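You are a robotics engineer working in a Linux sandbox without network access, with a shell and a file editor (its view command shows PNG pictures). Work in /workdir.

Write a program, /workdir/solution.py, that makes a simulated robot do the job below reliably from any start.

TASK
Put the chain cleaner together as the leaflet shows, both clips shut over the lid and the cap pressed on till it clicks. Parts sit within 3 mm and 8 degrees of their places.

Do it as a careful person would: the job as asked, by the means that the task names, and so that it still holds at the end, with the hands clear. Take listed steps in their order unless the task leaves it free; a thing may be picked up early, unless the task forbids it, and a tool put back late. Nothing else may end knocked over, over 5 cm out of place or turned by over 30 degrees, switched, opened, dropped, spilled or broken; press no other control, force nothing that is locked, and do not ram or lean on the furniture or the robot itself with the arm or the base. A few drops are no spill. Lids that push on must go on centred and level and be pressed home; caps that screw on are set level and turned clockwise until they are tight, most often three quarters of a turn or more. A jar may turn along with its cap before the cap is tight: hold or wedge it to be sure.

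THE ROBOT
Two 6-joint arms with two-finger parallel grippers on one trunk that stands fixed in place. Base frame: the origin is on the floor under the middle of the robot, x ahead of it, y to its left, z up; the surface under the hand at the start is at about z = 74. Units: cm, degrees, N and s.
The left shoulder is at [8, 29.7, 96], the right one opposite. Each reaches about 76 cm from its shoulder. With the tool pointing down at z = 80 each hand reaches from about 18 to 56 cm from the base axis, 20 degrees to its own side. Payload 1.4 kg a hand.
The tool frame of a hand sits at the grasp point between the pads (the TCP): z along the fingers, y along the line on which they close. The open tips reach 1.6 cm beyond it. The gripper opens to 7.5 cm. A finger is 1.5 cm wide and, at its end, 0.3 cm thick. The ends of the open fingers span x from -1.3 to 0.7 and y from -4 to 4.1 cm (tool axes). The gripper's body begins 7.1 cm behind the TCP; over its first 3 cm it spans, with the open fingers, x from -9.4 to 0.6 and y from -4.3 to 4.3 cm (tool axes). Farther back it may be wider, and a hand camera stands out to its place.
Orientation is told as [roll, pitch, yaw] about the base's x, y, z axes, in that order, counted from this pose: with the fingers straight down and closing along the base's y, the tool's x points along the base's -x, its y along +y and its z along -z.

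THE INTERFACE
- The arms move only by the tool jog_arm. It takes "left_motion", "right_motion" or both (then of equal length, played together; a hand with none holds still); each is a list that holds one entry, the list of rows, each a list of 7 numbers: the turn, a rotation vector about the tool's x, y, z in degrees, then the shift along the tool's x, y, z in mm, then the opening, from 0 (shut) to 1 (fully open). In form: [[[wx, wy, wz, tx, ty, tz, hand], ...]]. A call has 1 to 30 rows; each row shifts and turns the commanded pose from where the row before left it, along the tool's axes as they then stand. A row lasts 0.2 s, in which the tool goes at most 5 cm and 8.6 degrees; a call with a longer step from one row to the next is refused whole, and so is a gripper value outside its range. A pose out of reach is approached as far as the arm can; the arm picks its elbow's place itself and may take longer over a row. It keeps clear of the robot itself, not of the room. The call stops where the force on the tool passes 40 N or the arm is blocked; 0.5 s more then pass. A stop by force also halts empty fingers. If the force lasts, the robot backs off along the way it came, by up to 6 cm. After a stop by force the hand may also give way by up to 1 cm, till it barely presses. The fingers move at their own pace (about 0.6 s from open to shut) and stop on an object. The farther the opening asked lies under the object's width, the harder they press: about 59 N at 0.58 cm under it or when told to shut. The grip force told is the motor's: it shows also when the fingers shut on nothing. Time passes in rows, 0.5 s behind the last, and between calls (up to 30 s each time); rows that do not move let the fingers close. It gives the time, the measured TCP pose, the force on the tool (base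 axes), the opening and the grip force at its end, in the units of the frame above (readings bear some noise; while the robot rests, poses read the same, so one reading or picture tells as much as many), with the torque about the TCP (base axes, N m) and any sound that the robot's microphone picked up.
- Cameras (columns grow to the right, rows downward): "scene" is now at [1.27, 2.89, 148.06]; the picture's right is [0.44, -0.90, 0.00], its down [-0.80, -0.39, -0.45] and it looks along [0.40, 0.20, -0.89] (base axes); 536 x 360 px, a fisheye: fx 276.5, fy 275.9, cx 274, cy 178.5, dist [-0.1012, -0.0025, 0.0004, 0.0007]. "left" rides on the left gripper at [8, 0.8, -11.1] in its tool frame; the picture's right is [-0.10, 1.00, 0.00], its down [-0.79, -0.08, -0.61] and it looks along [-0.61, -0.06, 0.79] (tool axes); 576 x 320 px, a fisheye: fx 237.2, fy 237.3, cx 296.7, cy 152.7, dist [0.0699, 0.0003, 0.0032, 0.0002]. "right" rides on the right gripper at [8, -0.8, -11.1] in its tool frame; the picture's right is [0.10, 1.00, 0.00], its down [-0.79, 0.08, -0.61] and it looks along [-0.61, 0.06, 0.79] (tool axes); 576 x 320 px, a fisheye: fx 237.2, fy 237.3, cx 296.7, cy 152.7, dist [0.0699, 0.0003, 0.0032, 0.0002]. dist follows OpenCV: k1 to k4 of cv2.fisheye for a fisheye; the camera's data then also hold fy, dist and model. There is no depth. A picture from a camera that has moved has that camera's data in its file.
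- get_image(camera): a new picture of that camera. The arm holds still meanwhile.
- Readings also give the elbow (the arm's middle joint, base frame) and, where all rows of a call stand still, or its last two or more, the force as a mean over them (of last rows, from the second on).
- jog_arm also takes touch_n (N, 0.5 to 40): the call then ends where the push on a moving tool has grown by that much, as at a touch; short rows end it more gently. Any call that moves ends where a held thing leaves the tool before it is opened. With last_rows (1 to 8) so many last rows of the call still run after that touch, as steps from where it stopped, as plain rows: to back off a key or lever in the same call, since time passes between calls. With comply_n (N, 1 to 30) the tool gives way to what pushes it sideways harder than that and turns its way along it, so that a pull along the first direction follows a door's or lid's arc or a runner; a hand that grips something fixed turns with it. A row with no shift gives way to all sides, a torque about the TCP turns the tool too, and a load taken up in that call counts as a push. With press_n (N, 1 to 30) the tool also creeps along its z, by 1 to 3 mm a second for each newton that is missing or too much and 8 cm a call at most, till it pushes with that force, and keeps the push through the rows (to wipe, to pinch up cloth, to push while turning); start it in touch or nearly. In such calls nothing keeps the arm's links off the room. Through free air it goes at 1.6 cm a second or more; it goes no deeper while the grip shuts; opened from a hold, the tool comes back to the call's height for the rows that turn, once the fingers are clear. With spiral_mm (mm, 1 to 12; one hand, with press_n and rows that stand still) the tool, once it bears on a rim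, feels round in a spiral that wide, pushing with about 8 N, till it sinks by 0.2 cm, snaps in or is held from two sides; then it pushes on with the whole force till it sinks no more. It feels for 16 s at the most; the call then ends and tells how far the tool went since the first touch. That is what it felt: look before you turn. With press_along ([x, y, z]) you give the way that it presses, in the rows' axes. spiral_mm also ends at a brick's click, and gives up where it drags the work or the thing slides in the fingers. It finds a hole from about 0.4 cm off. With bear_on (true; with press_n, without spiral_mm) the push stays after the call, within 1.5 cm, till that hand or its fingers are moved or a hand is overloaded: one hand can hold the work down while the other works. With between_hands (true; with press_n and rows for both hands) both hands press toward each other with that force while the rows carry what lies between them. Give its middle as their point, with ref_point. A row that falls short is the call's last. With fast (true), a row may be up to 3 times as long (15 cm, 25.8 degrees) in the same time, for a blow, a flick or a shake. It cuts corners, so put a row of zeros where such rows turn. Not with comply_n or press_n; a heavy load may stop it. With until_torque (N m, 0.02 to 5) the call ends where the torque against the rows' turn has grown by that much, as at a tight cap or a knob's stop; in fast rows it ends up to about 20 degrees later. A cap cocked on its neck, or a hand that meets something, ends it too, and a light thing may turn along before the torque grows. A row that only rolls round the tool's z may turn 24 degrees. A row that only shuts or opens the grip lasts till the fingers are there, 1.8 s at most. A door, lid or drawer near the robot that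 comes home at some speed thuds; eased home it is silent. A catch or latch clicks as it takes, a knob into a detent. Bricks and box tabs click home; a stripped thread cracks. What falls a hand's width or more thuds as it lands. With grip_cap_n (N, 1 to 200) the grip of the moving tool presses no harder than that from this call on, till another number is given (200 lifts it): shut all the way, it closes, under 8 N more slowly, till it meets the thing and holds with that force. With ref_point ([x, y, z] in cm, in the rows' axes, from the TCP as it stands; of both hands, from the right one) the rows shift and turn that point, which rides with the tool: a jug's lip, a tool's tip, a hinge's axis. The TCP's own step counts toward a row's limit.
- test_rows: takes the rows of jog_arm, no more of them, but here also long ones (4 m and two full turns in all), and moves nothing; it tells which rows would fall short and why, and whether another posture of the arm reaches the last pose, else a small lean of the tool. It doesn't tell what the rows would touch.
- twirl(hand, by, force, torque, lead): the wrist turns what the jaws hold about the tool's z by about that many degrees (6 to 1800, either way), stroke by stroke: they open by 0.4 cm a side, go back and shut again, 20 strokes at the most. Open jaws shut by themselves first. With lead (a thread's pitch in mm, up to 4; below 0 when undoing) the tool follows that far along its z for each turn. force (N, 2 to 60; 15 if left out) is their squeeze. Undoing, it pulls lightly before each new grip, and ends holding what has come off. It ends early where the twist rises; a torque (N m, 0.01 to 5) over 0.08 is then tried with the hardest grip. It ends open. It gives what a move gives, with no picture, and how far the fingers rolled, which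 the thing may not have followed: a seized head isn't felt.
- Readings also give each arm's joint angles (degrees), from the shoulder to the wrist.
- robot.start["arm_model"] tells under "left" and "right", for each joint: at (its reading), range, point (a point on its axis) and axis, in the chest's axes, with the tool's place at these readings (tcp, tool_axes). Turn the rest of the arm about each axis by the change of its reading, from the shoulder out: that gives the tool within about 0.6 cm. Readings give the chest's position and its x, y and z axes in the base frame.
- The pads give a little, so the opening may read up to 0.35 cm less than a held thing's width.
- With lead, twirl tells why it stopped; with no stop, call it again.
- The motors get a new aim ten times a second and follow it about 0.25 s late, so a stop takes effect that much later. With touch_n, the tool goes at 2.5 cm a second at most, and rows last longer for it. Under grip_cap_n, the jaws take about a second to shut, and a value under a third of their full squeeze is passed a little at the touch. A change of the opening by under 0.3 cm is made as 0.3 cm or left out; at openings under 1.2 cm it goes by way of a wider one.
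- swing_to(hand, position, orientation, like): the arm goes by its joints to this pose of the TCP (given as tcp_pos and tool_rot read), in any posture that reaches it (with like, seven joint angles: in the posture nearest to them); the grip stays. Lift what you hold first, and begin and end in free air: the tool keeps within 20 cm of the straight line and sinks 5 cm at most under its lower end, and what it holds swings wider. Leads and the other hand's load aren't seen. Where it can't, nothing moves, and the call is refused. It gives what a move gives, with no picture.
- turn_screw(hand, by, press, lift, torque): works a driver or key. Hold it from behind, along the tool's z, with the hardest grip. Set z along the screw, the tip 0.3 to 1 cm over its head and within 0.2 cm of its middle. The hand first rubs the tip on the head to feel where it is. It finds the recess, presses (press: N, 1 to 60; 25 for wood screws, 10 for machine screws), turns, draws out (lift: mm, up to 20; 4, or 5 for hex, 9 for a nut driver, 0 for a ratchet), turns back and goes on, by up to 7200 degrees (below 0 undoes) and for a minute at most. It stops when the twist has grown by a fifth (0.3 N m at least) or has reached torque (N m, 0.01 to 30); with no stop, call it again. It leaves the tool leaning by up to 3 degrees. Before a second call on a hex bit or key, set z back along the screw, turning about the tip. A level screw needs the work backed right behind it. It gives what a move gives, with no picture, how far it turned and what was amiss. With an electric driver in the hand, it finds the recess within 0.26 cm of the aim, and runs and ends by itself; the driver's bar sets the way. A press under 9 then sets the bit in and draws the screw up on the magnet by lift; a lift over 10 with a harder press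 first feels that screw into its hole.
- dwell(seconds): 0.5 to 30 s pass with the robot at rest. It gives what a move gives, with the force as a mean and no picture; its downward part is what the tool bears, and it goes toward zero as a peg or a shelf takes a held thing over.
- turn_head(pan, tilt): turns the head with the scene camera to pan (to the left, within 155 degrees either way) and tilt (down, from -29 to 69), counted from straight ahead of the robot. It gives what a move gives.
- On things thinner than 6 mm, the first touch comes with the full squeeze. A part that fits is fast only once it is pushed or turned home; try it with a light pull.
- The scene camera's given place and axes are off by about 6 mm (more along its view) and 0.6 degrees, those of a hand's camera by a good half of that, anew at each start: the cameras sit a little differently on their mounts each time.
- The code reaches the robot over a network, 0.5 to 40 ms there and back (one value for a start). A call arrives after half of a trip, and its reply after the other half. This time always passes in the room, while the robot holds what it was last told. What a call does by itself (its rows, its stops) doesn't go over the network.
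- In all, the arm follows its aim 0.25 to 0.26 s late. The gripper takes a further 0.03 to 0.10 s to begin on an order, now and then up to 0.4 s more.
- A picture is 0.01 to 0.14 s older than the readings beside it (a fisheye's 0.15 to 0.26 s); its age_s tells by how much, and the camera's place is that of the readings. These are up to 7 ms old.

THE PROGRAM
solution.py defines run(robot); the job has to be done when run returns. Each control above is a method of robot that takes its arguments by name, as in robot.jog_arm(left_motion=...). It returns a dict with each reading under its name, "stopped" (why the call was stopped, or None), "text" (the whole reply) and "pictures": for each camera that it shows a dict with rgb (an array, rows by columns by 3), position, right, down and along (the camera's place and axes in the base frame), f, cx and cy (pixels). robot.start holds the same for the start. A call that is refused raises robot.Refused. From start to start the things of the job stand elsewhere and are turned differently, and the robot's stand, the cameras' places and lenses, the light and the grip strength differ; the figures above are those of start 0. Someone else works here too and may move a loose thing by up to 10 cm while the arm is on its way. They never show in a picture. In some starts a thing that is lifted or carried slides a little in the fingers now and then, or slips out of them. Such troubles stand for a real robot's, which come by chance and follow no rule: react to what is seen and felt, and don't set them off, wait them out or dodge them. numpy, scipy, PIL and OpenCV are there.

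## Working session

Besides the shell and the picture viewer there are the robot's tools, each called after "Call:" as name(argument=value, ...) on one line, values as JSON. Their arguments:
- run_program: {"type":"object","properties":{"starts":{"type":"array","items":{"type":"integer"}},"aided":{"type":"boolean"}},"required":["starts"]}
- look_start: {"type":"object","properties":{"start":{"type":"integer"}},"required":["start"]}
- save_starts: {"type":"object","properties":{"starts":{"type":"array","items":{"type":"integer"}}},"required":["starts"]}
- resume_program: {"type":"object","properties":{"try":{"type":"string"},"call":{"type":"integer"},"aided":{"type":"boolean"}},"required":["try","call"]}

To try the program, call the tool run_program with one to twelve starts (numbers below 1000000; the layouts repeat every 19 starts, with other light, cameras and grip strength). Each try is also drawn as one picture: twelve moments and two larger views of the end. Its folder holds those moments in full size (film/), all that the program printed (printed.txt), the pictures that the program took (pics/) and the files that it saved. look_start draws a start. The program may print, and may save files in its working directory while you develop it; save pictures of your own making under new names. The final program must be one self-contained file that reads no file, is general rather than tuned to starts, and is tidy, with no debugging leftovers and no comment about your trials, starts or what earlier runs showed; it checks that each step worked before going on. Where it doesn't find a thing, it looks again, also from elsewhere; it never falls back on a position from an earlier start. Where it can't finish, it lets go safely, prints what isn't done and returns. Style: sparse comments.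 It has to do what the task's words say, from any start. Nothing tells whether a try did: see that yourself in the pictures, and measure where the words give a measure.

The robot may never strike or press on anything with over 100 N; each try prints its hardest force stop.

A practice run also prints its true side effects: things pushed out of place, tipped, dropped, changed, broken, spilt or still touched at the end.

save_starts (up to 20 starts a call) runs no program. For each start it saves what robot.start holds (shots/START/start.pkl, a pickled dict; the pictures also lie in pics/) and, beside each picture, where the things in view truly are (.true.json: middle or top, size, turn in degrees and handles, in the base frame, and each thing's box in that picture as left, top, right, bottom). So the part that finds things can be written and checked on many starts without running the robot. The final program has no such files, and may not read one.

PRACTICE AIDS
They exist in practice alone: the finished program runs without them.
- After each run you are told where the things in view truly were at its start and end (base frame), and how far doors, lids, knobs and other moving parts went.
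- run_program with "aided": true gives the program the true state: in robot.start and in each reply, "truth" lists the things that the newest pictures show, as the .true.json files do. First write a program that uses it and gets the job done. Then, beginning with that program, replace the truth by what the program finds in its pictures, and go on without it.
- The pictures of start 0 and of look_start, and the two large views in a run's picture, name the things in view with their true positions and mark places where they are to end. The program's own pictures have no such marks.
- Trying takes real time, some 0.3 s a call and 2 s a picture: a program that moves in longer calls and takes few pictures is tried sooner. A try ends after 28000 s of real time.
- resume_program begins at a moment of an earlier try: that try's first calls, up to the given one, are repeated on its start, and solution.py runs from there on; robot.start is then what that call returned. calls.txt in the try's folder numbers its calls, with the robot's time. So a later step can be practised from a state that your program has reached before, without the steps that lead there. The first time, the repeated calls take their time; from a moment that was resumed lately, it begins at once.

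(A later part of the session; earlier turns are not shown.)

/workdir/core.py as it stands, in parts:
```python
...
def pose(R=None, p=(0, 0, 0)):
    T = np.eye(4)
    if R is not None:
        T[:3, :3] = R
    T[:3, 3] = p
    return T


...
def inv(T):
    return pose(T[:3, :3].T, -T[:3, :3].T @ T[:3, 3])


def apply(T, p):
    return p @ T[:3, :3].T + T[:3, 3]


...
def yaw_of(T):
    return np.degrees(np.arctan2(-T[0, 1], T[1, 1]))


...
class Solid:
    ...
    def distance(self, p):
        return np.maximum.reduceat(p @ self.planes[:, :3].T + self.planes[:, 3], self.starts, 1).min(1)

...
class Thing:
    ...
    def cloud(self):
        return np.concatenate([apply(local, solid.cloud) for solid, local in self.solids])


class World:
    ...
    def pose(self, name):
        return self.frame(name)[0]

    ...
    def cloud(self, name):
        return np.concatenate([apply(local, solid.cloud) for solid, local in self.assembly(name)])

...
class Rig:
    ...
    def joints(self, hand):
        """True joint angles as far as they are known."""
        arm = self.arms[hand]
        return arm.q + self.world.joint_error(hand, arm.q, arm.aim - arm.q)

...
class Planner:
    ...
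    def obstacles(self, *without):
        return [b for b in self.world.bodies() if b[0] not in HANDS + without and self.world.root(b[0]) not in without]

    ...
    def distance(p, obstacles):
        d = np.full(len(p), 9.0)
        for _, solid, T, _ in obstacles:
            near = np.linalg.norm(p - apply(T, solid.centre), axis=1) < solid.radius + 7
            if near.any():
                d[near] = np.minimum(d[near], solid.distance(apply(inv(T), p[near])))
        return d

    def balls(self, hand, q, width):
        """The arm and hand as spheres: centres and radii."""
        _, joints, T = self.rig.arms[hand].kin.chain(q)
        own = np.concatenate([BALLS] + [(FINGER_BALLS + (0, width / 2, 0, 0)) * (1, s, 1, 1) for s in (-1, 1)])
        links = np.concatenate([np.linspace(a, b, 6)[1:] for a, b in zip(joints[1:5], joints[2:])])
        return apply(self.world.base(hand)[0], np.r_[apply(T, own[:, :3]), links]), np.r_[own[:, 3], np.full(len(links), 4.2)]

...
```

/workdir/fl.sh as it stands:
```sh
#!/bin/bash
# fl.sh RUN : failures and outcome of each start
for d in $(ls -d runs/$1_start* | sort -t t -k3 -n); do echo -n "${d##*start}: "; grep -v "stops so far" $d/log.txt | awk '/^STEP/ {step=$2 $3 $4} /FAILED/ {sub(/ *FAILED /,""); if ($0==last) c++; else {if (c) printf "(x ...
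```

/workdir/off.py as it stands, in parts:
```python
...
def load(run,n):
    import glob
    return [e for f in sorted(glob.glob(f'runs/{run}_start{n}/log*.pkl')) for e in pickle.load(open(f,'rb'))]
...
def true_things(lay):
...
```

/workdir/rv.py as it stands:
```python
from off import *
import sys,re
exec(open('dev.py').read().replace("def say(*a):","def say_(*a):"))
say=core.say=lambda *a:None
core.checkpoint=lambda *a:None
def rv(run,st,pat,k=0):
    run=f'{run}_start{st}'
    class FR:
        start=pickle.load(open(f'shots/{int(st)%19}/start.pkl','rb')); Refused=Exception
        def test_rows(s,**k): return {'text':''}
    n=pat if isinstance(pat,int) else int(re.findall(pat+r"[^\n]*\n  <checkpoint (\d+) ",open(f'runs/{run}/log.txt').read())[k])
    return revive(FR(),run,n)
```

Call:
run_program(starts=[91,92,102,103,104,105,106,107,108,109,110,111], aided=true)

```text
start 91: the program ran to its end; ended at 1179 s after 637 calls; force stops 0; side effects: none; picture: runs/046_start91/film.png
truly, at the start (base frame, cm): blue cleaner tub middle [51.5, 7.7, 76.4], turned -18.0 degrees; round magnet middle [47.2, -9.8, 75.1], turned 123.0 degrees; yellow sponge middle [69.1, 13.1, 76.7], turned -115.0 degrees; brush wheel middle [69.6, 22.0, 75.6], turned 151.0 degrees; paddle wheel middle [49.6, -3.4, 75.6], turned -68.0 degrees; brush wheel middle [57.0, 27.7, 75.6], turned -49.0 degrees; clear cleaner lid middle [67.9, -9.3, 75.8], turned -78.0 degrees; black handle middle [43.2, 32.4, 75.1], turned 11.0 degrees; orange filler cap middle [65.2, 7.6, 74.6], turned 138.0 degrees; seventeen tooth sprocket middle [33.3, -46.2, 77.7], turned -68.0 degrees; nineteen tooth sprocket middle [33.5, -36.0, 77.7], turned -104.0 degrees; blue spacer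 middle [32.3, -55.7, 77.1], turned -90.0 degrees; fourteen tooth sprocket middle [43.5, -44.6, 77.7], turned -74.0 degrees; blue spacer middle [38.7, -55.7, 77.1], turned -90.0 degrees; fifteen tooth sprocket middle [44.1, -34.4, 77.7], turned -83.0 degrees; twenty-one tooth sprocket middle [33.9, -24.6, 77.7], turned -107.0 degrees
truly, at the end (base frame, cm): blue cleaner tub middle [37.9, 17.4, 76.4], turned -25.0 degrees; round magnet middle [42.0, 13.2, 75.5], turned 39.0 degrees; yellow sponge middle [43.9, 15.9, 77.1], turned 155.0 degrees; brush wheel middle [40.9, 17.3, 78.1], turned 156.0 degrees; paddle wheel middle [37.4, 18.9, 78.1], turned -25.0 degrees; brush wheel middle [33.8, 20.5, 78.1], turned -25.0 degrees; clear cleaner lid middle [38.3, 18.4, 80.0], turned -25.0 degrees; black handle middle [31.8, 14.1, 75.3], turned -25.0 degrees; orange filler cap middle [38.3, 18.4, 81.8], turned 133.0 degrees; seventeen tooth sprocket middle [33.3, -46.2, 77.7], turned -68.0 degrees; nineteen tooth sprocket middle [33.5, -36.0, 77.7], turned -104.0 degrees; blue spacer middle [32.3, -55.7, 77.1], turned -90.0 degrees; blue spacer middle [38.7, -55.7, 77.1], turned -90.0 degrees; fourteen tooth sprocket middle [43.5, -44.6, 77.7], turned -74.0 degrees; twenty-one tooth sprocket middle [33.9, -24.6, 77.7], turned -107.0 degrees; fifteen tooth sprocket middle [44.1, -34.4, 77.7], turned -83.0 degrees
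truly, parts that move: front orange clip turns from 0 (shut) to 80 (open) degrees: 80 at the start, -0 to 81 on the way, 0 at the end; back orange clip turns from 0 (shut) to 80 (open) degrees: 80 at the start, 0 to 81.1 on the way, 0 at the end

start 92: the program ran to its end; ended at 975 s after 571 calls; force stops 0; side effects: none; picture: runs/046_start92/film.png
truly, at the start (base frame, cm): blue cleaner tub middle [42.1, 6.2, 76.4], turned -102.0 degrees; round magnet middle [32.7, 23.8, 75.1], turned -80.0 degrees; yellow sponge middle [57.6, -8.2, 76.7], turned 118.0 degrees; brush wheel middle [45.6, 24.0, 75.6], turned -51.0 degrees; paddle wheel middle [57.8, 25.4, 75.6], turned -37.0 degrees; brush wheel middle [55.8, 4.1, 75.6], turned -48.0 degrees; clear cleaner lid middle [71.1, 8.8, 75.8], turned 129.0 degrees; black handle middle [36.9, 32.6, 75.1], turned 1.0 degrees; orange filler cap middle [50.4, 17.1, 74.6], turned 80.0 degrees; front orange clip middle [39.1, 6.0, 77.6], turned to 80.0 degrees (shut 0.0, open 80.0); back orange clip middle [46.9, 4.4, 77.6], turned to 80.0 degrees (shut 0.0, open 80.0); scrap tray middle [25.7, 41.0, 75.1], turned -45.0 degrees; new seal middle [17.1, 44.7, 74.5], turned -45.0 degrees; twenty-one tooth sprocket middle [55.5, -21.7, 77.7], turned -62.0 degrees; worn seal middle [22.8, 50.4, 74.5], turned -45.0 degrees; leaflet middle [67.6, 38.7, 87.3], turned -37.0 degrees
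truly, at the end (base frame, cm): blue cleaner tub middle [36.7, 10.4, 76.4], turned -33.0 degrees; round magnet middle [40.2, 5.7, 75.5], turned 173.0 degrees; yellow sponge middle [42.4, 8.1, 77.1], turned 146.0 degrees; brush wheel middle [33.1, 14.1, 78.1], turned -33.0 degrees; paddle wheel middle [36.4, 11.9, 78.1], turned -33.0 degrees; brush wheel middle [39.7, 9.8, 78.1], turned -33.0 degrees; clear cleaner lid middle [37.3, 11.4, 80.0], turned 147.0 degrees; black handle middle [30.1, 8.0, 75.3], turned -33.0 degrees; orange filler cap middle [37.3, 11.4, 81.8], turned 68.0 degrees; scrap tray middle [25.7, 41.0, 75.1], turned -45.0 degrees; worn seal middle [22.8, 50.4, 74.5], turned -45.0 degrees; leaflet middle [29.7, 72.9, 87.3], turned -45.0 degrees; back orange clip middle [39.5, 13.2, 78.7], turned to 0.0 degrees (shut 0.0, open 80.0)
truly, parts that move: front orange clip turns from 0 (shut) to 80 (open) degrees: 80 at the start, -0 to 81 on the way, 0 at the end; back orange clip turns from 0 (shut) to 80 (open) degrees: 80 at the start, 0 to 81 on the way, 0 at the end

start 102: the program ran to its end; ended at 1211 s after 655 calls; force stops 0; side effects: none; picture: runs/046_start102/film.png
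truly, at the start (base frame, cm): blue cleaner tub middle [45.2, 4.7, 76.4], turned 102.0 degrees; round magnet middle [39.9, 15.4, 75.1], turned -165.0 degrees; yellow sponge middle [41.0, -8.0, 76.7], turned 75.0 degrees; brush wheel middle [26.4, 12.1, 75.6], turned -150.0 degrees; paddle wheel middle [37.5, 42.9, 75.6], turned 81.0 degrees; brush wheel middle [34.9, 20.1, 75.6], turned -96.0 degrees; clear cleaner lid middle [59.2, 10.5, 75.8], turned -21.0 degrees; black handle middle [43.4, 26.1, 75.1], turned 96.0 degrees; orange filler cap middle [67.7, 3.4, 74.6], turned -136.0 degrees; back orange clip middle [40.0, 4.5, 77.6], turned to 80.0 degrees (shut 0.0, open 80.0); front orange clip middle [47.8, 6.1, 77.6], turned to 80.0 degrees (shut 0.0, open 80.0); scrap tray middle [25.7, 41.0, 75.1], turned -45.0 degrees; new seal middle [17.1, 44.7, 74.5], turned -45.0 degrees; worn seal middle [22.8, 50.4, 74.5], turned -45.0 degrees; twenty-one tooth sprocket middle [55.5, -21.7, 77.7], turned -62.0 degrees; leaflet middle [68.3, 32.2, 87.3], turned -37.0 degrees
truly, at the end (base frame, cm): blue cleaner tub middle [36.5, 25.2, 76.4], turned -9.0 degrees; round magnet middle [41.5, 22.2, 75.5], turned 124.0 degrees; yellow sponge middle [42.7, 25.4, 77.1], turned -9.0 degrees; brush wheel middle [31.7, 27.1, 78.1], turned 171.0 degrees; paddle wheel middle [35.6, 26.5, 78.1], turned -9.0 degrees; brush wheel middle [39.4, 25.8, 78.1], turned -9.0 degrees; clear cleaner lid middle [36.7, 26.3, 80.0], turned -9.0 degrees; black handle middle [31.4, 20.3, 75.3], turned -9.0 degrees; orange filler cap middle [36.7, 26.3, 81.8], turned -84.0 degrees; worn seal middle [22.8, 50.4, 74.5], turned -45.0 degrees; scrap tray middle [25.7, 41.0, 75.1], turned -45.0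 degrees; back orange clip middle [37.9, 28.8, 78.7], turned to 0.0 degrees (shut 0.0, open 80.0); leaflet middle [29.7, 72.9, 87.3], turned -45.0 degrees; front orange clip middle [37.1, 23.5, 78.7], turned to 0.1 degrees (shut 0.0, open 80.0)
truly, parts that move: back orange clip turns from 0 (shut) to 80 (open) degrees: 80 at the start, -0 to 81.4 on the way, 0 at the end; front orange clip turns from 0 (shut) to 80 (open) degrees: 80 at the start, -0 to 81.6 on the way, 0.1 at the end

start 103: the program ran to its end; ended at 1104 s after 609 calls; force stops 0; side effects: none; picture: runs/046_start103/film.png
truly, at the start (base frame, cm): blue cleaner tub middle [43.7, 22.6, 76.4], turned 37.0 degrees; round magnet middle [48.9, 37.8, 75.1], turned 29.0 degrees; yellow sponge middle [31.4, 20.9, 76.7], turned -167.0 degrees; brush wheel middle [36.6, 42.3, 75.6], turned -109.0 degrees; paddle wheel middle [60.0, 34.0, 75.6], turned 136.0 degrees; brush wheel middle [61.9, 23.0, 75.6], turned 24.0 degrees; clear cleaner lid middle [54.5, 5.5, 75.8], turned 83.0 degrees; black handle middle [58.2, 16.9, 75.1], turned -93.0 degrees; orange filler cap middle [63.6, 8.7, 74.6], turned -144.0 degrees; back orange clip middle [41.3, 27.2, 77.6], turned to 80.0 degrees (shut 0.0, open 80.0); twenty-one tooth sprocket middle [28.9, -9.6, 77.7], turned -107.0 degrees; sixteen tooth sprocket middle [40.1, -9.4, 77.7], turned -119.0 degrees; front orange clip middle [46.1, 20.8, 77.6], turned to 80.0 degrees (shut 0.0, open 80.0); nineteen tooth sprocket middle [28.5, -21.0, 77.7], turned -104.0 degrees; fifteen tooth sprocket middle [39.1, -19.4, 77.7], turned -83.0 degrees; thirteen tooth sprocket middle [49.5, -10.2, 77.7], turned -112.0 degrees
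truly, at the end (base frame, cm): blue cleaner tub middle [34.2, 19.3, 76.4], turned -19.0 degrees; round magnet middle [38.7, 15.6, 75.5], turned -38.0 degrees; yellow sponge middle [40.4, 18.5, 77.1], turned 161.0 degrees; brush wheel middle [37.2, 19.5, 78.1], turned 161.0 degrees; paddle wheel middle [33.5, 20.8, 78.1], turned 161.0 degrees; brush wheel middle [29.8, 22.0, 78.1], turned -19.0 degrees; clear cleaner lid middle [34.6, 20.4, 80.1], turned 161.0 degrees; black handle middle [28.4, 15.4, 75.3], turned -19.0 degrees; orange filler cap middle [34.6, 20.4, 81.8], turned -162.0 degrees; blue spacer middle [27.3, -40.7, 77.1], turned -90.0 degrees; blue spacer middle [33.7, -40.7, 77.1], turned -90.0 degrees; seventeen tooth sprocket middle [28.3, -31.2, 77.7], turned -68.0 degrees; spacer board middle [33.7, -47.0, 75.7], turned -90.0 degrees; blue spacer middle [40.1, -40.7, 77.1], turned -90.0 degrees; fourteen tooth sprocket middle [38.5, -29.6, 77.7], turned -74.0 degrees; nineteen tooth sprocket middle [28.5, -21.0, 77.7], turned -104.0 degrees
truly, parts that move: back orange clip turns from 0 (shut) to 80 (open) degrees: 80 at the start, -0 to 80.7 on the way, 0 at the end; front orange clip turns from 0 (shut) to 80 (open) degrees: 80 at the start, -0 to 80.8 on the way, 0 at the end

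start 104: the program ran to its end; ended at 1405 s after 714 calls; force stops 0; side effects: none; picture: runs/046_start104/film.png
truly, at the start (base frame, cm): blue cleaner tub middle [49.6, 12.7, 76.4], turned 2.0 degrees; round magnet middle [57.0, -6.3, 75.1], turned -21.0 degrees; yellow sponge middle [39.0, 22.1, 76.7], turned -114.0 degrees; brush wheel middle [69.7, 25.5, 75.6], turned -2.0 degrees; paddle wheel middle [49.0, -9.7, 75.6], turned 146.0 degrees; brush wheel middle [65.7, 12.4, 75.6], turned 68.0 degrees; clear cleaner lid middle [68.9, -2.9, 75.8], turned -94.0 degrees; black handle middle [49.6, 29.9, 75.1], turned -98.0 degrees; orange filler cap middle [60.7, -18.0, 74.6], turned -96.0 degrees; twenty-one tooth sprocket middle [33.9, -24.6, 77.7], turned -107.0 degrees; sixteen tooth sprocket middle [45.1, -24.4, 77.7], turned -119.0 degrees; nineteen tooth sprocket middle [33.5, -36.0, 77.7], turned -104.0 degrees; fifteen tooth sprocket middle [44.1, -34.4, 77.7], turned -83.0 degrees; thirteen tooth sprocket middle [54.5, -25.2, 77.7], turned -112.0 degrees; front orange clip middle [50.5, 9.8, 77.6], turned to 80.0 degrees (shut 0.0, open 80.0); sprocket board middle [43.7, -35.0, 76.0], turned -90.0 degrees
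truly, at the end (base frame, cm): blue cleaner tub middle [27.1, 6.5, 76.4], turned -126.0 degrees; yellow sponge middle [24.4, 0.9, 77.1], turned 54.0 degrees; brush wheel middle [26.3, 3.6, 78.1], turned -126.0 degrees; paddle wheel middle [28.6, 6.8, 78.1], turned 53.0 degrees; brush wheel middle [30.9, 9.9, 78.1], turned 54.0 degrees; clear cleaner lid middle [32.0, -3.4, 75.8], turned -123.0 degrees; black handle middle [25.1, 13.2, 75.3], turned -126.0 degrees; orange filler cap middle [60.7, -18.0, 74.6], turned -96.0 degrees; seventeen tooth sprocket middle [33.3, -46.2, 77.7], turned -68.0 degrees; nineteen tooth sprocket middle [33.5, -36.0, 77.7], turned -104.0 degrees; blue spacer middle [32.3, -55.7, 77.1], turned -90.0 degrees; blue spacer middle [38.7, -55.7, 77.1], turned -90.0 degrees; fourteen tooth sprocket middle [43.5, -44.6, 77.7], turned -74.0 degrees; twenty-one tooth sprocket middle [33.9, -24.6, 77.7], turned -107.0 degrees; fifteen tooth sprocket middle [44.1, -34.4, 77.7], turned -83.0 degrees; sprocket board middle [43.7, -35.0, 76.0], turned -90.0 degrees
truly, parts that move: front orange clip turns from 0 (shut) to 80 (open) degrees: 80 at the start, 80 to 80.9 on the way, 80.9 at the end; back orange clip turns from 0 (shut) to 80 (open) degrees: 80 at the start, 11 to 80.5 on the way, 29.3 at the end

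start 105: the program ran to its end; ended at 1110 s after 640 calls; force stops 0; side effects: none; picture: runs/046_start105/film.png
truly, at the start (base frame, cm): blue cleaner tub middle [52.5, 26.0, 76.4], turned 153.0 degrees; round magnet middle [49.9, 13.2, 75.1], turned 53.0 degrees; yellow sponge middle [41.6, -4.2, 76.7], turned 53.0 degrees; brush wheel middle [44.6, 10.3, 75.6], turned 7.0 degrees; paddle wheel middle [27.8, 7.8, 75.6], turned -83.0 degrees; brush wheel middle [60.3, 4.8, 75.6], turned -97.0 degrees; clear cleaner lid middle [70.2, 8.2, 75.8], turned -41.0 degrees; black handle middle [37.9, 30.3, 75.1], turned 153.0 degrees; orange filler cap middle [46.9, -13.3, 74.6], turned -49.0 degrees; back orange clip middle [49.4, 21.8, 77.6], turned to 80.0 degrees (shut 0.0, open 80.0); front orange clip middle [53.0, 28.9, 77.6], turned to 80.0 degrees (shut 0.0, open 80.0); scrap tray middle [25.7, 41.0, 75.1], turned -45.0 degrees; twenty-one tooth sprocket middle [55.5, -21.7, 77.7], turned -62.0 degrees; new seal middle [17.1, 44.7, 74.5], turned -45.0 degrees; worn seal middle [22.8, 50.4, 74.5], turned -45.0 degrees; sixteen tooth sprocket middle [63.3, -13.6, 77.7], turned -74.0 degrees
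truly, at the end (base frame, cm): blue cleaner tub middle [33.7, 14.4, 76.4], turned -28.0 degrees; round magnet middle [37.5, 9.9, 75.5], turned -124.0 degrees; yellow sponge middle [39.5, 12.5, 77.1], turned -28.0 degrees; brush wheel middle [29.8, 17.8, 78.1], turned -28.0 degrees; paddle wheel middle [33.2, 15.9, 78.1], turned -28.0 degrees; brush wheel middle [36.7, 14.1, 78.1], turned 153.0 degrees; clear cleaner lid middle [34.2, 15.4, 80.0], turned -28.0 degrees; black handle middle [27.3, 11.5, 75.3], turned -28.0 degrees; orange filler cap middle [34.2, 15.4, 81.8], turned -33.0 degrees; worn seal middle [22.8, 50.4, 74.5], turned -45.0 degrees; scrap tray middle [25.7, 41.0, 75.1], turned -45.0 degrees; leaflet middle [29.7, 72.9, 87.3], turned -45.0 degrees; back orange clip middle [36.2, 17.4, 78.7], turned to 0.0 degrees (shut 0.0, open 80.0); front orange clip middle [33.7, 12.6, 78.7], turned to 0.0 degrees (shut 0.0, open 80.0)
truly, parts that move: back orange clip turns from 0 (shut) to 80 (open) degrees: 80 at the start, -0 to 80.8 on the way, 0 at the end; front orange clip turns from 0 (shut) to 80 (open) degrees: 80 at the start, -0 to 80.9 on the way, 0 at the end

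start 106: the program ran to its end; ended at 1168 s after 709 calls; force stops 0; side effects: none; picture: runs/046_start106/film.png
truly, at the start (base frame, cm): blue cleaner tub middle [51.0, 8.8, 76.4], turned 80.0 degrees; round magnet middle [41.9, -1.0, 75.1], turned -62.0 degrees; yellow sponge middle [30.5, 14.1, 76.7], turned 75.0 degrees; brush wheel middle [39.6, 28.6, 75.6], turned 177.0 degrees; paddle wheel middle [62.5, 15.7, 75.6], turned 162.0 degrees; brush wheel middle [57.6, -9.8, 75.6], turned -15.0 degrees; clear cleaner lid middle [37.1, -12.0, 75.8], turned 14.0 degrees; black handle middle [47.3, 28.8, 75.1], turned -149.0 degrees; orange filler cap middle [48.3, -13.6, 74.6], turned -113.0 degrees; sixteen tooth sprocket middle [35.1, -24.4, 77.7], turned -119.0 degrees; twenty-one tooth sprocket middle [23.9, -24.6, 77.7], turned -107.0 degrees; thirteen tooth sprocket middle [44.5, -25.2, 77.7], turned -112.0 degrees; back orange clip middle [46.1, 10.5, 77.6], turned to 80.0 degrees (shut 0.0, open 80.0); fifteen tooth sprocket middle [34.1, -34.4, 77.7], turned -83.0 degrees; new seal middle [43.7, 49.5, 74.5], turned -90.0 degrees; front orange clip middle [54.0, 9.2, 77.6], turned to 80.0 degrees (shut 0.0, open 80.0)
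truly, at the end (base frame, cm): blue cleaner tub middle [35.0, 17.1, 76.4], turned -24.0 degrees; round magnet middle [39.1, 12.9, 75.5], turned 155.0 degrees; yellow sponge middle [41.0, 15.7, 77.1], turned 156.0 degrees; brush wheel middle [30.9, 20.1, 78.1], turned 156.0 degrees; paddle wheel middle [34.4, 18.6, 78.1], turned 156.0 degrees; brush wheel middle [38.0, 17.0, 78.1], turned -24.0 degrees; clear cleaner lid middle [35.4, 18.1, 80.0], turned -24.0 degrees; black handle middle [28.8, 13.7, 75.3], turned -24.0 degrees; orange filler cap middle [35.4, 18.1, 81.8], turned -124.0 degrees; seventeen tooth sprocket middle [23.3, -46.2, 77.7], turned -68.0 degrees; nineteen tooth sprocket middle [23.5, -36.0, 77.7], turned -104.0 degrees; blue spacer middle [22.3, -55.7, 77.1], turned -90.0 degrees; blue spacer middle [28.7, -55.7, 77.1], turned -90.0 degrees; fourteen tooth sprocket middle [33.5, -44.6, 77.7], turned -74.0 degrees; fifteen tooth sprocket middle [34.1, -34.4, 77.7], turned -83.0 degrees; blue spacer middle [35.1, -55.7, 77.1], turned -90.0 degrees
truly, parts that move: back orange clip turns from 0 (shut) to 80 (open) degrees: 80 at the start, -0 to 81 on the way, 0 at the end; front orange clip turns from 0 (shut) to 80 (open) degrees: 80 at the start, -0 to 81.1 on the way, 0 at the end

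start 107: the program ran to its end; ended at 1103 s after 617 calls; force stops 0; side effects: none; picture: runs/046_start107/film.png
truly, at the start (base frame, cm): blue cleaner tub middle [47.9, -5.1, 76.4], turned -97.0 degrees; round magnet middle [45.6, -16.3, 75.1], turned 14.0 degrees; yellow sponge middle [56.0, 0.0, 76.7], turned -42.0 degrees; brush wheel middle [29.5, -3.6, 75.6], turned -150.0 degrees; paddle wheel middle [47.9, 15.0, 75.6], turned -22.0 degrees; brush wheel middle [38.2, 2.0, 75.6], turned 122.0 degrees; clear cleaner lid middle [54.2, -27.7, 75.8], turned -99.0 degrees; black handle middle [54.4, 14.8, 75.1], turned 6.0 degrees; orange filler cap middle [44.9, -22.5, 74.6], turned 19.0 degrees; nineteen tooth sprocket middle [23.5, -51.0, 77.7], turned -104.0 degrees; twenty-one tooth sprocket middle [23.9, -39.6, 77.7], turned -107.0 degrees; fifteen tooth sprocket middle [34.1, -49.4, 77.7], turned -83.0 degrees; seventeen tooth sprocket middle [23.3, -61.2, 77.7], turned -68.0 degrees; fourteen tooth sprocket middle [33.5, -59.6, 77.7], turned -74.0 degrees; sixteen tooth sprocket middle [35.1, -39.4, 77.7], turned -119.0 degrees; sprocket board middle [33.7, -50.0, 76.0], turned -90.0 degrees
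truly, at the end (base frame, cm): blue cleaner tub middle [34.7, 18.6, 76.4], turned -20.0 degrees; round magnet middle [39.2, 14.7, 75.5], turned -53.0 degrees; yellow sponge middle [40.9, 17.6, 77.1], turned -20.0 degrees; brush wheel middle [37.8, 18.7, 78.1], turned 160.0 degrees; paddle wheel middle [34.1, 20.0, 78.1], turned -20.0 degrees; brush wheel middle [30.4, 21.4, 78.1], turned 160.0 degrees; clear cleaner lid middle [35.1, 19.6, 80.0], turned 160.0 degrees; black handle middle [28.8, 14.8, 75.3], turned -20.0 degrees; orange filler cap middle [35.1, 19.6, 81.8], turned 57.0 degrees; twenty-one tooth sprocket middle [23.9, -39.6, 77.7], turned -107.0 degrees; nineteen tooth sprocket middle [23.5, -51.0, 77.7], turned -104.0 degrees; fifteen tooth sprocket middle [34.1, -49.4, 77.7], turned -83.0 degrees; sixteen tooth sprocket middle [35.1, -39.4, 77.7], turned -119.0 degrees; seventeen tooth sprocket middle [23.3, -61.2, 77.7], turned -68.0 degrees; sprocket board middle [33.7, -50.0, 76.0], turned -90.0 degrees; fourteen tooth sprocket middle [33.5, -59.6, 77.7], turned -74.0 degrees
truly, parts that move: front orange clip turns from 0 (shut) to 80 (open) degrees: 80 at the start, -0 to 81.1 on the way, 0 at the end; back orange clip turns from 0 (shut) to 80 (open) degrees: 80 at the start, -0 to 80.8 on the way, 0 at the end

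start 108: the program ran to its end; ended at 1106 s after 587 calls; force stops 0; side effects: none; picture: runs/046_start108/film.png
truly, at the start (base frame, cm): blue cleaner tub middle [44.1, 18.9, 76.4], turned 97.0 degrees; round magnet middle [62.0, 5.6, 75.1], turned -118.0 degrees; yellow sponge middle [46.1, -9.6, 76.7], turned 161.0 degrees; brush wheel middle [62.5, 38.3, 75.6], turned 162.0 degrees; paddle wheel middle [62.2, 21.3, 75.6], turned 86.0 degrees; brush wheel middle [45.8, -0.6, 75.6], turned -149.0 degrees; clear cleaner lid middle [55.1, -2.8, 75.8], turned 97.0 degrees; black handle middle [52.7, 28.0, 75.1], turned -4.0 degrees; orange filler cap middle [39.7, -1.0, 74.6], turned -141.0 degrees; seventeen tooth sprocket middle [28.3, -41.2, 77.7], turned -68.0 degrees; blue spacer middle [27.3, -50.7, 77.1], turned -90.0 degrees; fourteen tooth sprocket middle [38.5, -39.6, 77.7], turned -74.0 degrees; blue spacer middle [33.7, -50.7, 77.1], turned -90.0 degrees; nineteen tooth sprocket middle [28.5, -31.0, 77.7], turned -104.0 degrees; blue spacer middle [40.1, -50.7, 77.1], turned -90.0 degrees; fifteen tooth sprocket middle [39.1, -29.4, 77.7], turned -83.0 degrees
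truly, at the end (base frame, cm): blue cleaner tub middle [36.1, 17.9, 76.4], turned -21.0 degrees; round magnet middle [40.5, 13.9, 75.5], turned 146.0 degrees; yellow sponge middle [42.3, 16.8, 77.1], turned 159.0 degrees; brush wheel middle [39.1, 18.0, 78.1], turned 159.0 degrees; paddle wheel middle [35.5, 19.4, 78.1], turned -21.0 degrees; brush wheel middle [31.9, 20.7, 78.1], turned 159.0 degrees; clear cleaner lid middle [36.5, 19.0, 80.0], turned 159.0 degrees; black handle middle [30.1, 14.2, 75.3], turned -21.0 degrees; orange filler cap middle [36.5, 19.0, 81.8], turned -119.0 degrees; seventeen tooth sprocket middle [28.3, -41.2, 77.7], turned -68.0 degrees; blue spacer middle [27.3, -50.7, 77.1], turned -90.0 degrees; blue spacer middle [33.7, -50.7, 77.1], turned -90.0 degrees; nineteen tooth sprocket middle [28.5, -31.0, 77.7], turned -104.0 degrees; fourteen tooth sprocket middle [38.5, -39.6, 77.7], turned -74.0 degrees; blue spacer middle [40.1, -50.7, 77.1], turned -90.0 degrees; spacer board middle [33.7, -57.0, 75.7], turned -90.0 degrees
truly, parts that move: back orange clip turns from 0 (shut) to 80 (open) degrees: 80 at the start, -0 to 80.7 on the way, 0 at the end; front orange clip turns from 0 (shut) to 80 (open) degrees: 80 at the start, -0 to 81 on the way, 0 at the end

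start 109: the program ran to its end; ended at 1148 s after 675 calls; force stops 0; side effects: none; picture: runs/046_start109/film.png
truly, at the start (base frame, cm): blue cleaner tub middle [44.7, 26.8, 76.4], turned -178.0 degrees; round magnet middle [48.1, 13.3, 75.1], turned 70.0 degrees; yellow sponge middle [30.2, 20.7, 76.7], turned 32.0 degrees; brush wheel middle [35.1, 37.1, 75.6], turned 31.0 degrees; paddle wheel middle [52.4, 38.8, 75.6], turned 22.0 degrees; brush wheel middle [32.8, 49.8, 75.6], turned -43.0 degrees; clear cleaner lid middle [59.0, 8.3, 75.8], turned 72.0 degrees; black handle middle [55.1, 47.5, 75.1], turned -35.0 degrees; orange filler cap middle [45.0, 38.5, 74.6], turned -167.0 degrees; twenty-one tooth sprocket middle [23.9, -4.6, 77.7], turned -107.0 degrees; sixteen tooth sprocket middle [35.1, -4.4, 77.7], turned -119.0 degrees; fifteen tooth sprocket middle [34.1, -14.4, 77.7], turned -83.0 degrees; nineteen tooth sprocket middle [23.5, -16.0, 77.7], turned -104.0 degrees; thirteen tooth sprocket middle [44.5, -5.2, 77.7], turned -112.0 degrees; sprocket board middle [33.7, -15.0, 76.0], turned -90.0 degrees; front orange clip middle [43.8, 29.6, 77.6], turned to 80.0 degrees (shut 0.0, open 80.0)
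truly, at the end (base frame, cm): blue cleaner tub middle [36.3, 18.6, 76.4], turned -20.0 degrees; round magnet middle [40.8, 14.8, 75.5], turned -68.0 degrees; yellow sponge middle [42.5, 17.6, 77.1], turned -20.0 degrees; brush wheel middle [39.3, 18.8, 78.1], turned -20.0 degrees; paddle wheel middle [35.7, 20.0, 78.1], turned -20.0 degrees; brush wheel middle [32.0, 21.4, 78.1], turned -20.0 degrees; clear cleaner lid middle [36.7, 19.7, 80.0], turned 160.0 degrees; black handle middle [30.4, 14.8, 75.3], turned -20.0 degrees; orange filler cap middle [36.7, 19.7, 81.8], turned 157.0 degrees; blue spacer middle [22.3, -35.7, 77.1], turned -90.0 degrees; blue spacer middle [28.7, -35.7, 77.1], turned -90.0 degrees; spacer board middle [28.7, -42.0, 75.7], turned -90.0 degrees; blue spacer middle [35.1, -35.7, 77.1], turned -90.0 degrees; seventeen tooth sprocket middle [23.3, -26.2, 77.7], turned -68.0 degrees; fourteen tooth sprocket middle [33.5, -24.6, 77.7], turned -74.0 degrees; back orange clip middle [38.4, 22.0, 78.7], turned to 0.0 degrees (shut 0.0, open 80.0)
truly, parts that move: front orange clip turns from 0 (shut) to 80 (open) degrees: 80 at the start, -0 to 81.4 on the way, 0 at the end; back orange clip turns from 0 (shut) to 80 (open) degrees: 80 at the start, -0 to 81.3 on the way, 0 at the end

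start 110: the program ran to its end; ended at 1136 s after 644 calls; force stops 0; side effects: none; picture: runs/046_start110/film.png
truly, at the start (base frame, cm): blue cleaner tub middle [51.5, 7.7, 76.4], turned -18.0 degrees; round magnet middle [47.2, -9.9, 75.1], turned 123.0 degrees; yellow sponge middle [69.1, 13.1, 76.7], turned -115.0 degrees; brush wheel middle [69.6, 21.9, 75.6], turned 151.0 degrees; paddle wheel middle [49.6, -3.4, 75.6], turned -68.0 degrees; brush wheel middle [57.0, 27.7, 75.6], turned -49.0 degrees; clear cleaner lid middle [67.9, -9.3, 75.8], turned -78.0 degrees; black handle middle [43.2, 32.3, 75.1], turned 11.0 degrees; twenty-one tooth sprocket middle [33.9, -24.6, 77.7], turned -107.0 degrees; sixteen tooth sprocket middle [45.1, -24.4, 77.7], turned -119.0 degrees; nineteen tooth sprocket middle [33.5, -36.0, 77.7], turned -104.0 degrees; front orange clip middle [51.4, 4.7, 77.6], turned to 80.0 degrees (shut 0.0, open 80.0); fifteen tooth sprocket middle [44.1, -34.4, 77.7], turned -83.0 degrees; thirteen tooth sprocket middle [54.5, -25.2, 77.7], turned -112.0 degrees; sprocket board middle [43.7, -35.0, 76.0], turned -90.0 degrees; new seal middle [53.7, 49.5, 74.5], turned -90.0 degrees
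truly, at the end (base frame, cm): blue cleaner tub middle [35.5, 17.7, 76.4], turned -22.0 degrees; round magnet middle [39.8, 13.7, 75.5], turned 71.0 degrees; yellow sponge middle [41.5, 16.5, 77.1], turned 158.0 degrees; brush wheel middle [31.3, 20.6, 78.1], turned 158.0 degrees; paddle wheel middle [34.9, 19.2, 78.1], turned -22.0 degrees; brush wheel middle [38.5, 17.7, 78.1], turned -22.0 degrees; clear cleaner lid middle [36.0, 18.8, 80.0], turned -21.0 degrees; black handle middle [29.5, 14.1, 75.3], turned -22.0 degrees; orange filler cap middle [36.0, 18.8, 81.8], turned 108.0 degrees; seventeen tooth sprocket middle [33.3, -46.2, 77.7], turned -68.0 degrees; nineteen tooth sprocket middle [33.5, -36.0, 77.7], turned -104.0 degrees; blue spacer middle [32.3, -55.7, 77.1], turned -90.0 degrees; blue spacer middle [38.7, -55.7, 77.1], turned -90.0 degrees; fourteen tooth sprocket middle [43.5, -44.6, 77.7], turned -74.0 degrees; twenty-one tooth sprocket middle [33.9, -24.6, 77.7], turned -107.0 degrees; fifteen tooth sprocket middle [44.1, -34.4, 77.7], turned -83.0 degrees
truly, parts that move: front orange clip turns from 0 (shut) to 80 (open) degrees: 80 at the start, -0 to 81 on the way, 0 at the end; back orange clip turns from 0 (shut) to 80 (open) degrees: 80 at the start, 0 to 80.9 on the way, 0 at the end

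start 111: the program ran to its end; ended at 914 s after 523 calls; force stops 0; side effects: none; picture: runs/046_start111/film.png
truly, at the start (base frame, cm): blue cleaner tub middle [42.1, 6.2, 76.4], turned -102.0 degrees; round magnet middle [32.7, 23.8, 75.1], turned -80.0 degrees; yellow sponge middle [57.6, -8.2, 76.7], turned 118.0 degrees; brush wheel middle [45.6, 24.0, 75.6], turned -51.0 degrees; paddle wheel middle [57.8, 25.4, 75.6], turned -37.0 degrees; brush wheel middle [55.8, 4.0, 75.6], turned -48.0 degrees; clear cleaner lid middle [71.1, 8.8, 75.8], turned 129.0 degrees; black handle middle [36.9, 32.6, 75.1], turned 1.0 degrees; orange filler cap middle [50.4, 17.1, 74.6], turned 80.0 degrees; front orange clip middle [39.1, 5.9, 77.6], turned to 80.0 degrees (shut 0.0, open 80.0); back orange clip middle [46.9, 4.3, 77.6], turned to 80.0 degrees (shut 0.0, open 80.0); scrap tray middle [25.7, 41.0, 75.1], turned -45.0 degrees; new seal middle [17.1, 44.7, 74.5], turned -45.0 degrees; leaflet middle [67.6, 38.7, 87.3], turned -37.0 degrees; twenty-one tooth sprocket middle [55.5, -21.7, 77.7], turned -62.0 degrees; worn seal middle [22.8, 50.3, 74.5], turned -45.0 degrees
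truly, at the end (base frame, cm): blue cleaner tub middle [35.9, 10.2, 76.4], turned -33.0 degrees; round magnet middle [39.3, 5.5, 75.5], turned 172.0 degrees; yellow sponge middle [41.7, 7.9, 77.1], turned 147.0 degrees; brush wheel middle [32.3, 13.8, 78.1], turned -33.0 degrees; paddle wheel middle [35.5, 11.8, 78.1], turned -33.0 degrees; brush wheel middle [38.8, 9.6, 78.1], turned -33.0 degrees; clear cleaner lid middle [36.5, 11.2, 80.0], turned 147.0 degrees; black handle middle [29.3, 7.9, 75.3], turned -33.0 degrees; orange filler cap middle [36.5, 11.2, 81.8], turned 64.0 degrees; scrap tray middle [25.7, 41.0, 75.1], turned -45.0 degrees; worn seal middle [22.8, 50.3, 74.5], turned -45.0 degrees; leaflet middle [29.7, 72.9, 87.3], turned -45.0 degrees; back orange clip middle [38.7, 13.0, 78.7], turned to 0.0 degrees (shut 0.0, open 80.0)
truly, parts that move: front orange clip turns from 0 (shut) to 80 (open) degrees: 80 at the start, -0 to 80.8 on the way, 0 at the end; back orange clip turns from 0 (shut) to 80 (open) degrees: 80 at the start, -0 to 80.7 on the way, 0 at the end
```

```bash
cd /workdir && ./fl.sh 046 | cut -c1-700; grep -c leant runs/046_start*/log.txt | grep -v ':0'; cat tmp/m0.txt tmp/m1.txt | wc -l;  cat tmp/m0.txt tmp/m1.txt | grep -v "OK {} .*tall \[[0-9]" | cut -c1-260
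```

```text
91:  | ALL DONE | cpu 221 wall 1757 calls 637
92: ; cap has moved | ALL DONE | cpu 184 wall 1563 calls 571
102:  | ALL DONE | cpu 204 wall 1741 calls 655
103:  | ALL DONE | cpu 206 wall 1654 calls 609
104: ; something lies under lid; left arm stopped: stopped in row 20 (left hand): held thing left tool; commanded pose is now measured one; lid has moved; lid is not in fingers; left arm stopped: stopped in row 6 (left hand): held thing left tool; commanded pose is now measured one; lid is not where it was; lid is not in fingers(x2) ; lid is not where it was | NOT DONE ['lid', 'back clip', 'front clip', 'cap'] lid i | cpu 301 wall 1902 calls 714
105:  | ALL DONE | cpu 193 wall 1641 calls 624
106:  | ALL DONE | cpu 209 wall 1729 calls 709
107: ; tub has moved | ALL DONE | cpu 193 wall 1642 calls 617
108:  | ALL DONE | cpu 221 wall 1705 calls 587
109:  | ALL DONE | cpu 204 wall 1730 calls 675
110: ; magnet jams | ALL DONE | cpu 215 wall 1730 calls 636
111:  | ALL DONE | cpu 166 wall 1435 calls 523
26
16 ('045', '92') OK {} moves 3 tall [-1.7, '(1,)']  60
```

```bash
cd /workdir && awk '/STEP fit \(.lid/ {p=1} p' runs/046_start104/log.txt | grep -v "checkpoint\|stops so far\|  view" | cut -c1-140 | head -120
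```

```text
STEP fit ('lid',) 0
  move lid right 2.8 [49. 21.] -30
      [438] r lid 0.79 err [-4.8 -8.4  0.5] -0.2
      [440] r lid 0.76 err [-4.6 -8.1  0.5] -0.3
      [444] r lid 0.76 err [-4.4 -8.1  0.5] -0.3
    took lid width 1.23 20.3
      [452] r lid 0.76 err [-3.9 -8.   0.3] -0.1
      [454] r lid 0.77 err [-4.2 -9.   0.5] -0.3
      [456] r lid 0.93 err [-1.6 -4.2  0.8] -0.9
    set down 0.93 1.2
  FAILED something lies under the lid
      [467] r lid 0.90 err [-6.7 -1.4  0.7] -0.4
    set down 0.03 1.1
      [472] r lid 0.96 tub 0.01 err [-7.6 -1.5  0.5] -0.6
    LOST tub
STEP fit ('lid',) 1
      route left -0.5 34 -2.1
      [490] l lid 0.61 err [-7.5 -2.2  0.5] -0.6
      [492] l lid 0.72 err [-7.5 -2.2  0.5] -0.6
      [494] l lid 0.50 err [-7.2 -2.6  0.5] -0.7
      identify tub [26.9  5.6] -125 0.56 1.16 
      identify tub [28.3  7.6] 55 0.34 0.51 
      [496] l lid 0.75 tub 0.71 err [-6.4 -3.   0.5] -0.9
      [498] l lid 0.73 tub 0.71 err [-6.3 -3.2  0.5] -0.9
      [500] l lid 0.73 tub 0.72 err [-6.2 -3.3  0.5] -0.9
    took lid width 4.35 22.6
      [504] l lid 0.72 err [-6.1 -2.3 -0.5] -0.9
      [506] l lid 0.81 err [-6.4 -3.2  0.7] -1.0
   [508] jog_arm stopped in row 20 (left hand): the held thing left the tool; the commanded pose is now the measured one stopped in row 20 (
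  FAILED the left arm stopped: stopped in row 20 (left hand): the held thing left the tool; the commanded pose is now the measured one
    LOST lid
STEP fit ('lid',) 2
      [512] l tub 0.55 cap 0.91 err [-6.1 -1.9  0. ] -0.9
      identify lid [30.4 -1.2] 82 0.73 1.04 
      identify lid [30.3 -2.2] 85 0.64 1.01 
      [514] l tub 0.29 err [-6.  -1.8  0. ] -0.9
      identify lid [30.9 -1.4] 80 0.64 0.91 
      [516] l tub 0.63 err [-6.1 -1.8  0. ] -0.9
      [518] l tub 0.65 err [-6.2 -1.9  0. ] -0.9
      identify lid [32.3  1.2] 75 0.74 1.15 
      [532] l tub 0.60 err [-6.1 -1.9  0. ] -0.9
      identify lid [30.8 -1.6] 83 0.76 1.14 
      [536] r
      route right -0.1 44 2.2
      [550] r
      [557] l
      [559] l
      [561] r cap 0.48 err [-7.2 -7.7  0.5] 0.0
      [583] l tub 0.45 err [-6.2 -1.9  0. ] -0.9
      identify lid [30.8 -1.4] 85 0.67 0.97 
      identify lid [30.3 -4.9] 85 0.55 0.77 
      [586] r
      [588] l cap 0.49 err [-7.2 -7.7  0.5] 0.0
      [593] r
      [595] l
      [598] r
      [600] l
      [603] r cap 0.88 err [-7.1 -7.9  0.5] 0.0
      [605] r tub 0.47 err [-6.3 -2.   0. ] -0.9
      identify lid [30.7  1. ] 83 0.73 1.0 
      [607] r tub 0.90 cap 0.90 err [-6.2 -2.   0. ] -0.9
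      identify lid [ 69.1 -33.3] 90 0.44 0.85 
      [609] l
      [611] r
      [613] l
      [615] r tub 0.58 err [-6.3 -2.1  0. ] -0.9
      identify lid [28.8  0. ] 95 0.74 1.38 
      [617] r tub 0.57 err [-6.4 -2.1  0. ] -0.9
      [619] l
      [621] r cap 0.88 err [-7.4 -8.2  0.5] 0.0
      [624] l tub 0.60 err [-6.4 -2.1  0. ] -0.9
      identify lid [31.3 -1.4] 80 0.74 1.08 
      [626] l tub 0.69 err [-6.5 -2.1  0. ] -0.9
      identify lid [29.8 -2.2] 88 0.72 1.18 
  move lid left 1.4 [36.5 48.5] 30
      MOVED tub 0.4 0.55
      [630] l lid 0.19 tub 0.54 err [ -1.8 -18.2 -31.5] -5.8
      identify lid [29.3  0.2] 92 0.76 1.3 
  FAILED the lid has moved
STEP fit ('lid',) 3
  move lid left 1.6 [36.5 48.5] 30
      [635] l lid 0.02 tub 0.57 err [ -9.5   0.7 -29.5] -0.3
      identify lid [30.3 -1.1] 90 0.63 1.01 
      [637] l lid 0.29 tub 0.46 err [ -2.6  -9.1 -28.5] -3.0
      [642] l lid 0.33 tub 0.54 err [ -2.6  -9.2 -28.5] -3.1
    took lid width 3.06 20.4
  FAILED the lid is not in the fingers
   [653] jog_arm stopped in row 6 (left hand): the held thing left the tool; the commanded pose is now the measured one stopped in row 6 (le
  FAILED the left arm stopped: stopped in row 6 (left hand): the held thing left the tool; the commanded pose is now the measured one
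STEP fit ('lid',) 5
  move lid left 1.2 [36.5 48.5] 30
      MOVED tub 0.46 0.55
      [657] l lid 0.03 tub 0.69 err [-6.6 15.8 -0.5] 32.8
      identify lid [32.3 -0.9] 52 0.45 0.77 
    LOST lid
  FAILED the lid is not where it was
STEP fit ('lid',) 6
      [662] l tub 0.72 err [-7.4 -1.2 -0.1] -1.3
      identify lid [30.9 -3.2] 58 0.66 1.14 
      [664] l tub 0.74 err [-7.1 -1.4 -0.1] -1.2
      identify lid [30.4 -3.8] 55 0.69 1.28 
      [666] l lid 0.47 tub 0.81 err [-8.2 -6.8 -0.5] -1.2
      [668] l lid 0.36 tub 0.71 err [-7.2 -7.3 -0.5] -1.1
      MOVED lid 0.51 0.55
      [672] l lid 0.69 tub 0.73 err [ -5.9 -10.3   0.5] -0.3
    took lid width 4.94 21.1
  FAILED the lid is not in the fingers
STEP fit ('lid',) 7
      [687] l lid 0.35 tub 0.78 err [-5.8 -6.3  0.5] -0.7
      [689] l lid 0.46 tub 0.67 err [-4.4 -6.6  0.5] -0.8
      [692] l lid 0.31 tub 0.73 err [-4.2 -6.5  0.5] -1.0
    took lid width 4.94 20.3
  FAILED the lid is not in the fingers
STEP fit ('lid',) 8
      [705] l lid 0.16 tub 0.80 err [-8.2 -3.5  0.5] -1.0
      identify lid [30.8 -4. ] 58 0.66 0.82 
    LOST lid
  FAILED the lid is not where it was
STEP withdraw () 0
NOT DONE ['lid', 'back clip', 'front clip', 'cap'] the lid is not where it was
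```

```bash
cd /workdir && export OMP_NUM_THREADS=1 OPENBLAS_NUM_THREADS=1; cat > tl.py <<'E'
from rv import *
import glob
np.set_printoptions(precision=1,suppress=True,linewidth=200)
def entries(run,st):
    for f in sorted(glob.glob(f'runs/{run}_start{st}/log*.pkl')): yield from pickle.load(open(f,'rb'))
if __name__=='__main__':
  run,st,a,b=sys.argv[1],sys.argv[2],int(sys.argv[3]),int(sys.argv[4]); names=sys.argv[5].split(','); hands=sys.argv[6:] 
  for e in entries(run,st):
    n=e[5] if e[0]=='pic' else e[4]
    if a<=n<=b:
        if e[0]=='pic': tr=true_things(e[4]); print(n,'pic',e[1][0],*[(k,*tr[k]) for k in names if k in tr])
        else: print(n,'go',e[1],*[(e[2][h+'_tcp_pos'],e[2][h+'_tool_rot'],e[2][h+'_ft_force']) for h in hands])
E
python3 tl.py 046 104 452 473 tub,lid right; cat raw.py | head -20
```

```text
452 pic r ('tub', array([36. , 13.4, 76.4]), -28.0, 0) ('lid', array([68.9, -2.8, 75.9]), -94.0, 0)
453 go jog_arm ([67.78, -2.45, 80.27], [1.3, -51.3, 10.0], [15.3, 7.9, -2.8])
454 pic r ('tub', array([36. , 13.4, 76.4]), -28.0, 0) ('lid', array([68.1, -3.2, 76.3]), -94.0, 3)
455 go jog_arm ([48.18, 21.57, 81.2], [0.8, -51.4, 74.7], [10.0, 9.6, -2.1])
456 pic r ('tub', array([36. , 13.4, 76.4]), -28.0, 0) ('lid', array([48.5, 20.7, 77. ]), -29.0, 3)
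457 go jog_arm ([48.41, 21.87, 80.3], [-0.2, -52.5, 75.4], [3.7, 4.3, -0.3])
458 go jog_arm ([48.58, 22.1, 80.01], [-0.9, -53.7, 75.9], [2.4, 2.8, -0.7])
459 go jog_arm ([48.56, 22.08, 80.0], [-0.9, -53.6, 75.9], [-5.4, -4.8, -0.2])
460 go jog_arm ([48.43, 21.85, 80.15], [-0.2, -52.6, 75.1], [-5.4, -5.8, 0.6])
461 go jog_arm ([48.66, 22.02, 80.38], [-0.8, -53.4, 75.7], [-6.5, -6.7, 0.7])
462 go jog_arm ([48.93, 22.42, 80.9], [-1.9, -54.5, 76.5], [-13.8, -13.1, 1.5])
463 go swing_to ([48.9, 22.39, 80.87], [-1.7, -54.4, 76.4], [-13.0, -13.4, 1.5])
464 go swing_to ([48.91, 22.45, 80.95], [-1.9, -54.4, 76.6], [0.2, 1.0, -0.1])
465 go jog_arm ([48.4, 21.82, 82.47], [0.6, -51.8, 74.6], [10.1, 10.8, -2.0])
466 go jog_arm ([34.93, -0.93, 81.71], [-4.0, -50.9, 108.3], [1.2, -0.1, -1.7])
467 pic r ('tub', array([26.9,  6.5, 76.4]), -121.0, 0) ('lid', array([35.2, -1.5, 78.5]), 0.0, 1)
468 go jog_arm ([34.74, -0.87, 79.44], [-3.3, -50.8, 107.9], [1.7, 0.5, -2.2])
469 go jog_arm ([34.67, -0.87, 79.14], [-4.1, -50.9, 108.5], [-0.4, -1.5, 1.0])
470 go jog_arm ([34.68, -0.88, 79.14], [-4.1, -50.9, 108.5], [-2.4, -1.7, 1.7])
471 go jog_arm ([34.48, -1.0, 83.14], [-4.6, -51.0, 108.9], [-0.7, -1.0, -0.5])
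472 pic r ('tub', array([26.8,  6.5, 76.4]), -123.0, 0) ('lid', array([35. , -1.4, 75.8]), 0.0, 0)
from off import *
# raw.py run start scale calls... : whole pictures
run,n,sc=sys.argv[1],int(sys.argv[2]),float(sys.argv[3]); want=list(map(int,sys.argv[4:])); ims=[]
for e in load(run,n):
    if e[0]=='pic' and e[5] in want:
        im=cv2.resize((255*(e[2]['rgb'][...,::-1]/255.)**0.8).astype(np.uint8),(int(576*sc),int(320*sc)),interpolation=cv2.INTER_CUBIC)
        if e[1]!='scene': im=cv2.rotate(im,cv2.ROTATE_180)
        im=np.ascontiguousarray(im); cv2.putText(im,f'{e[5]} {e[1]}',(2,12),0,.45,(0,0,255),1); ims.append(im)
k=max(1,int(1400/ims[0].shape[1]))
while len(ims)%k and len(ims)>k: ims.append(ims[0]*0)
cv2.imwrite('tmp/s.png',np.vstack([np.hstack(ims[i:i+k]) for i in range(0,len(ims),k)]))
```

```bash
cd /workdir && export OMP_NUM_THREADS=1 OPENBLAS_NUM_THREADS=1; cat > t81.py <<'E'
from tl import *
job=rv('046',104,r"FAILED something lies",0); w=job.world; P=job.planner; rig=job.rig
q=rig.joints('right'); c,r=P.balls('right',q,1.3); obs=P.obstacles('right')
print(w.pose('tub')[:3,3],yaw_of(w.pose('tub')),q)
print(P.distance(c,obs)-r)
H=w.pose('right')
for n in ('sponge','tub','magnet'):
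    p=apply(inv(H)@w.pose(n),w.things[n].cloud()); p=p[np.argsort(p[:,0]+np.maximum(0,abs(p[:,1])-2))[:4]]; print(n,p.round(1).tolist())
E
python3 t81.py; python3 raw.py 046 104 1.0 456 467; ls runs/046_start104/film | head -30
```

```text
[36.2 14.1 74. ] -28.862693637422947 [ 45.5  73.5  42.4  16.3  67.1 -19. ]
[1.7 2.4 3.8 4.8 8.1 7.4 6.8 7.  6.9 8.1 7.2 4.1 7.  6.9 4.8 4.8 4.8 4.8 4.8 4.8 4.8 4.8 4.8 4.8 4.8 4.8 4.8 4.8 4.8 4.8 4.8 4.8 4.8 4.8]
sponge [[6.0, 3.4, -7.8], [5.9, 4.0, -7.7], [6.3, 3.5, -8.2], [6.6, 3.4, -7.3]]
tub [[6.7, 3.0, -7.2], [6.9, 3.0, -7.0], [7.1, 3.2, -7.8], [6.5, 3.8, -7.1]]
magnet [[10.9, 5.6, -9.1], [11.0, 5.6, -8.9], [11.0, 5.6, -9.0], [11.0, 5.6, -8.9]]
00_0s.png
01_30s.png
02_102s.png
03_159s.png
04_262s.png
05_411s.png
06_643s.png
07_797s.png
08_985s.png
09_1065s.png
10_1218s.png
11_1405s.png
```

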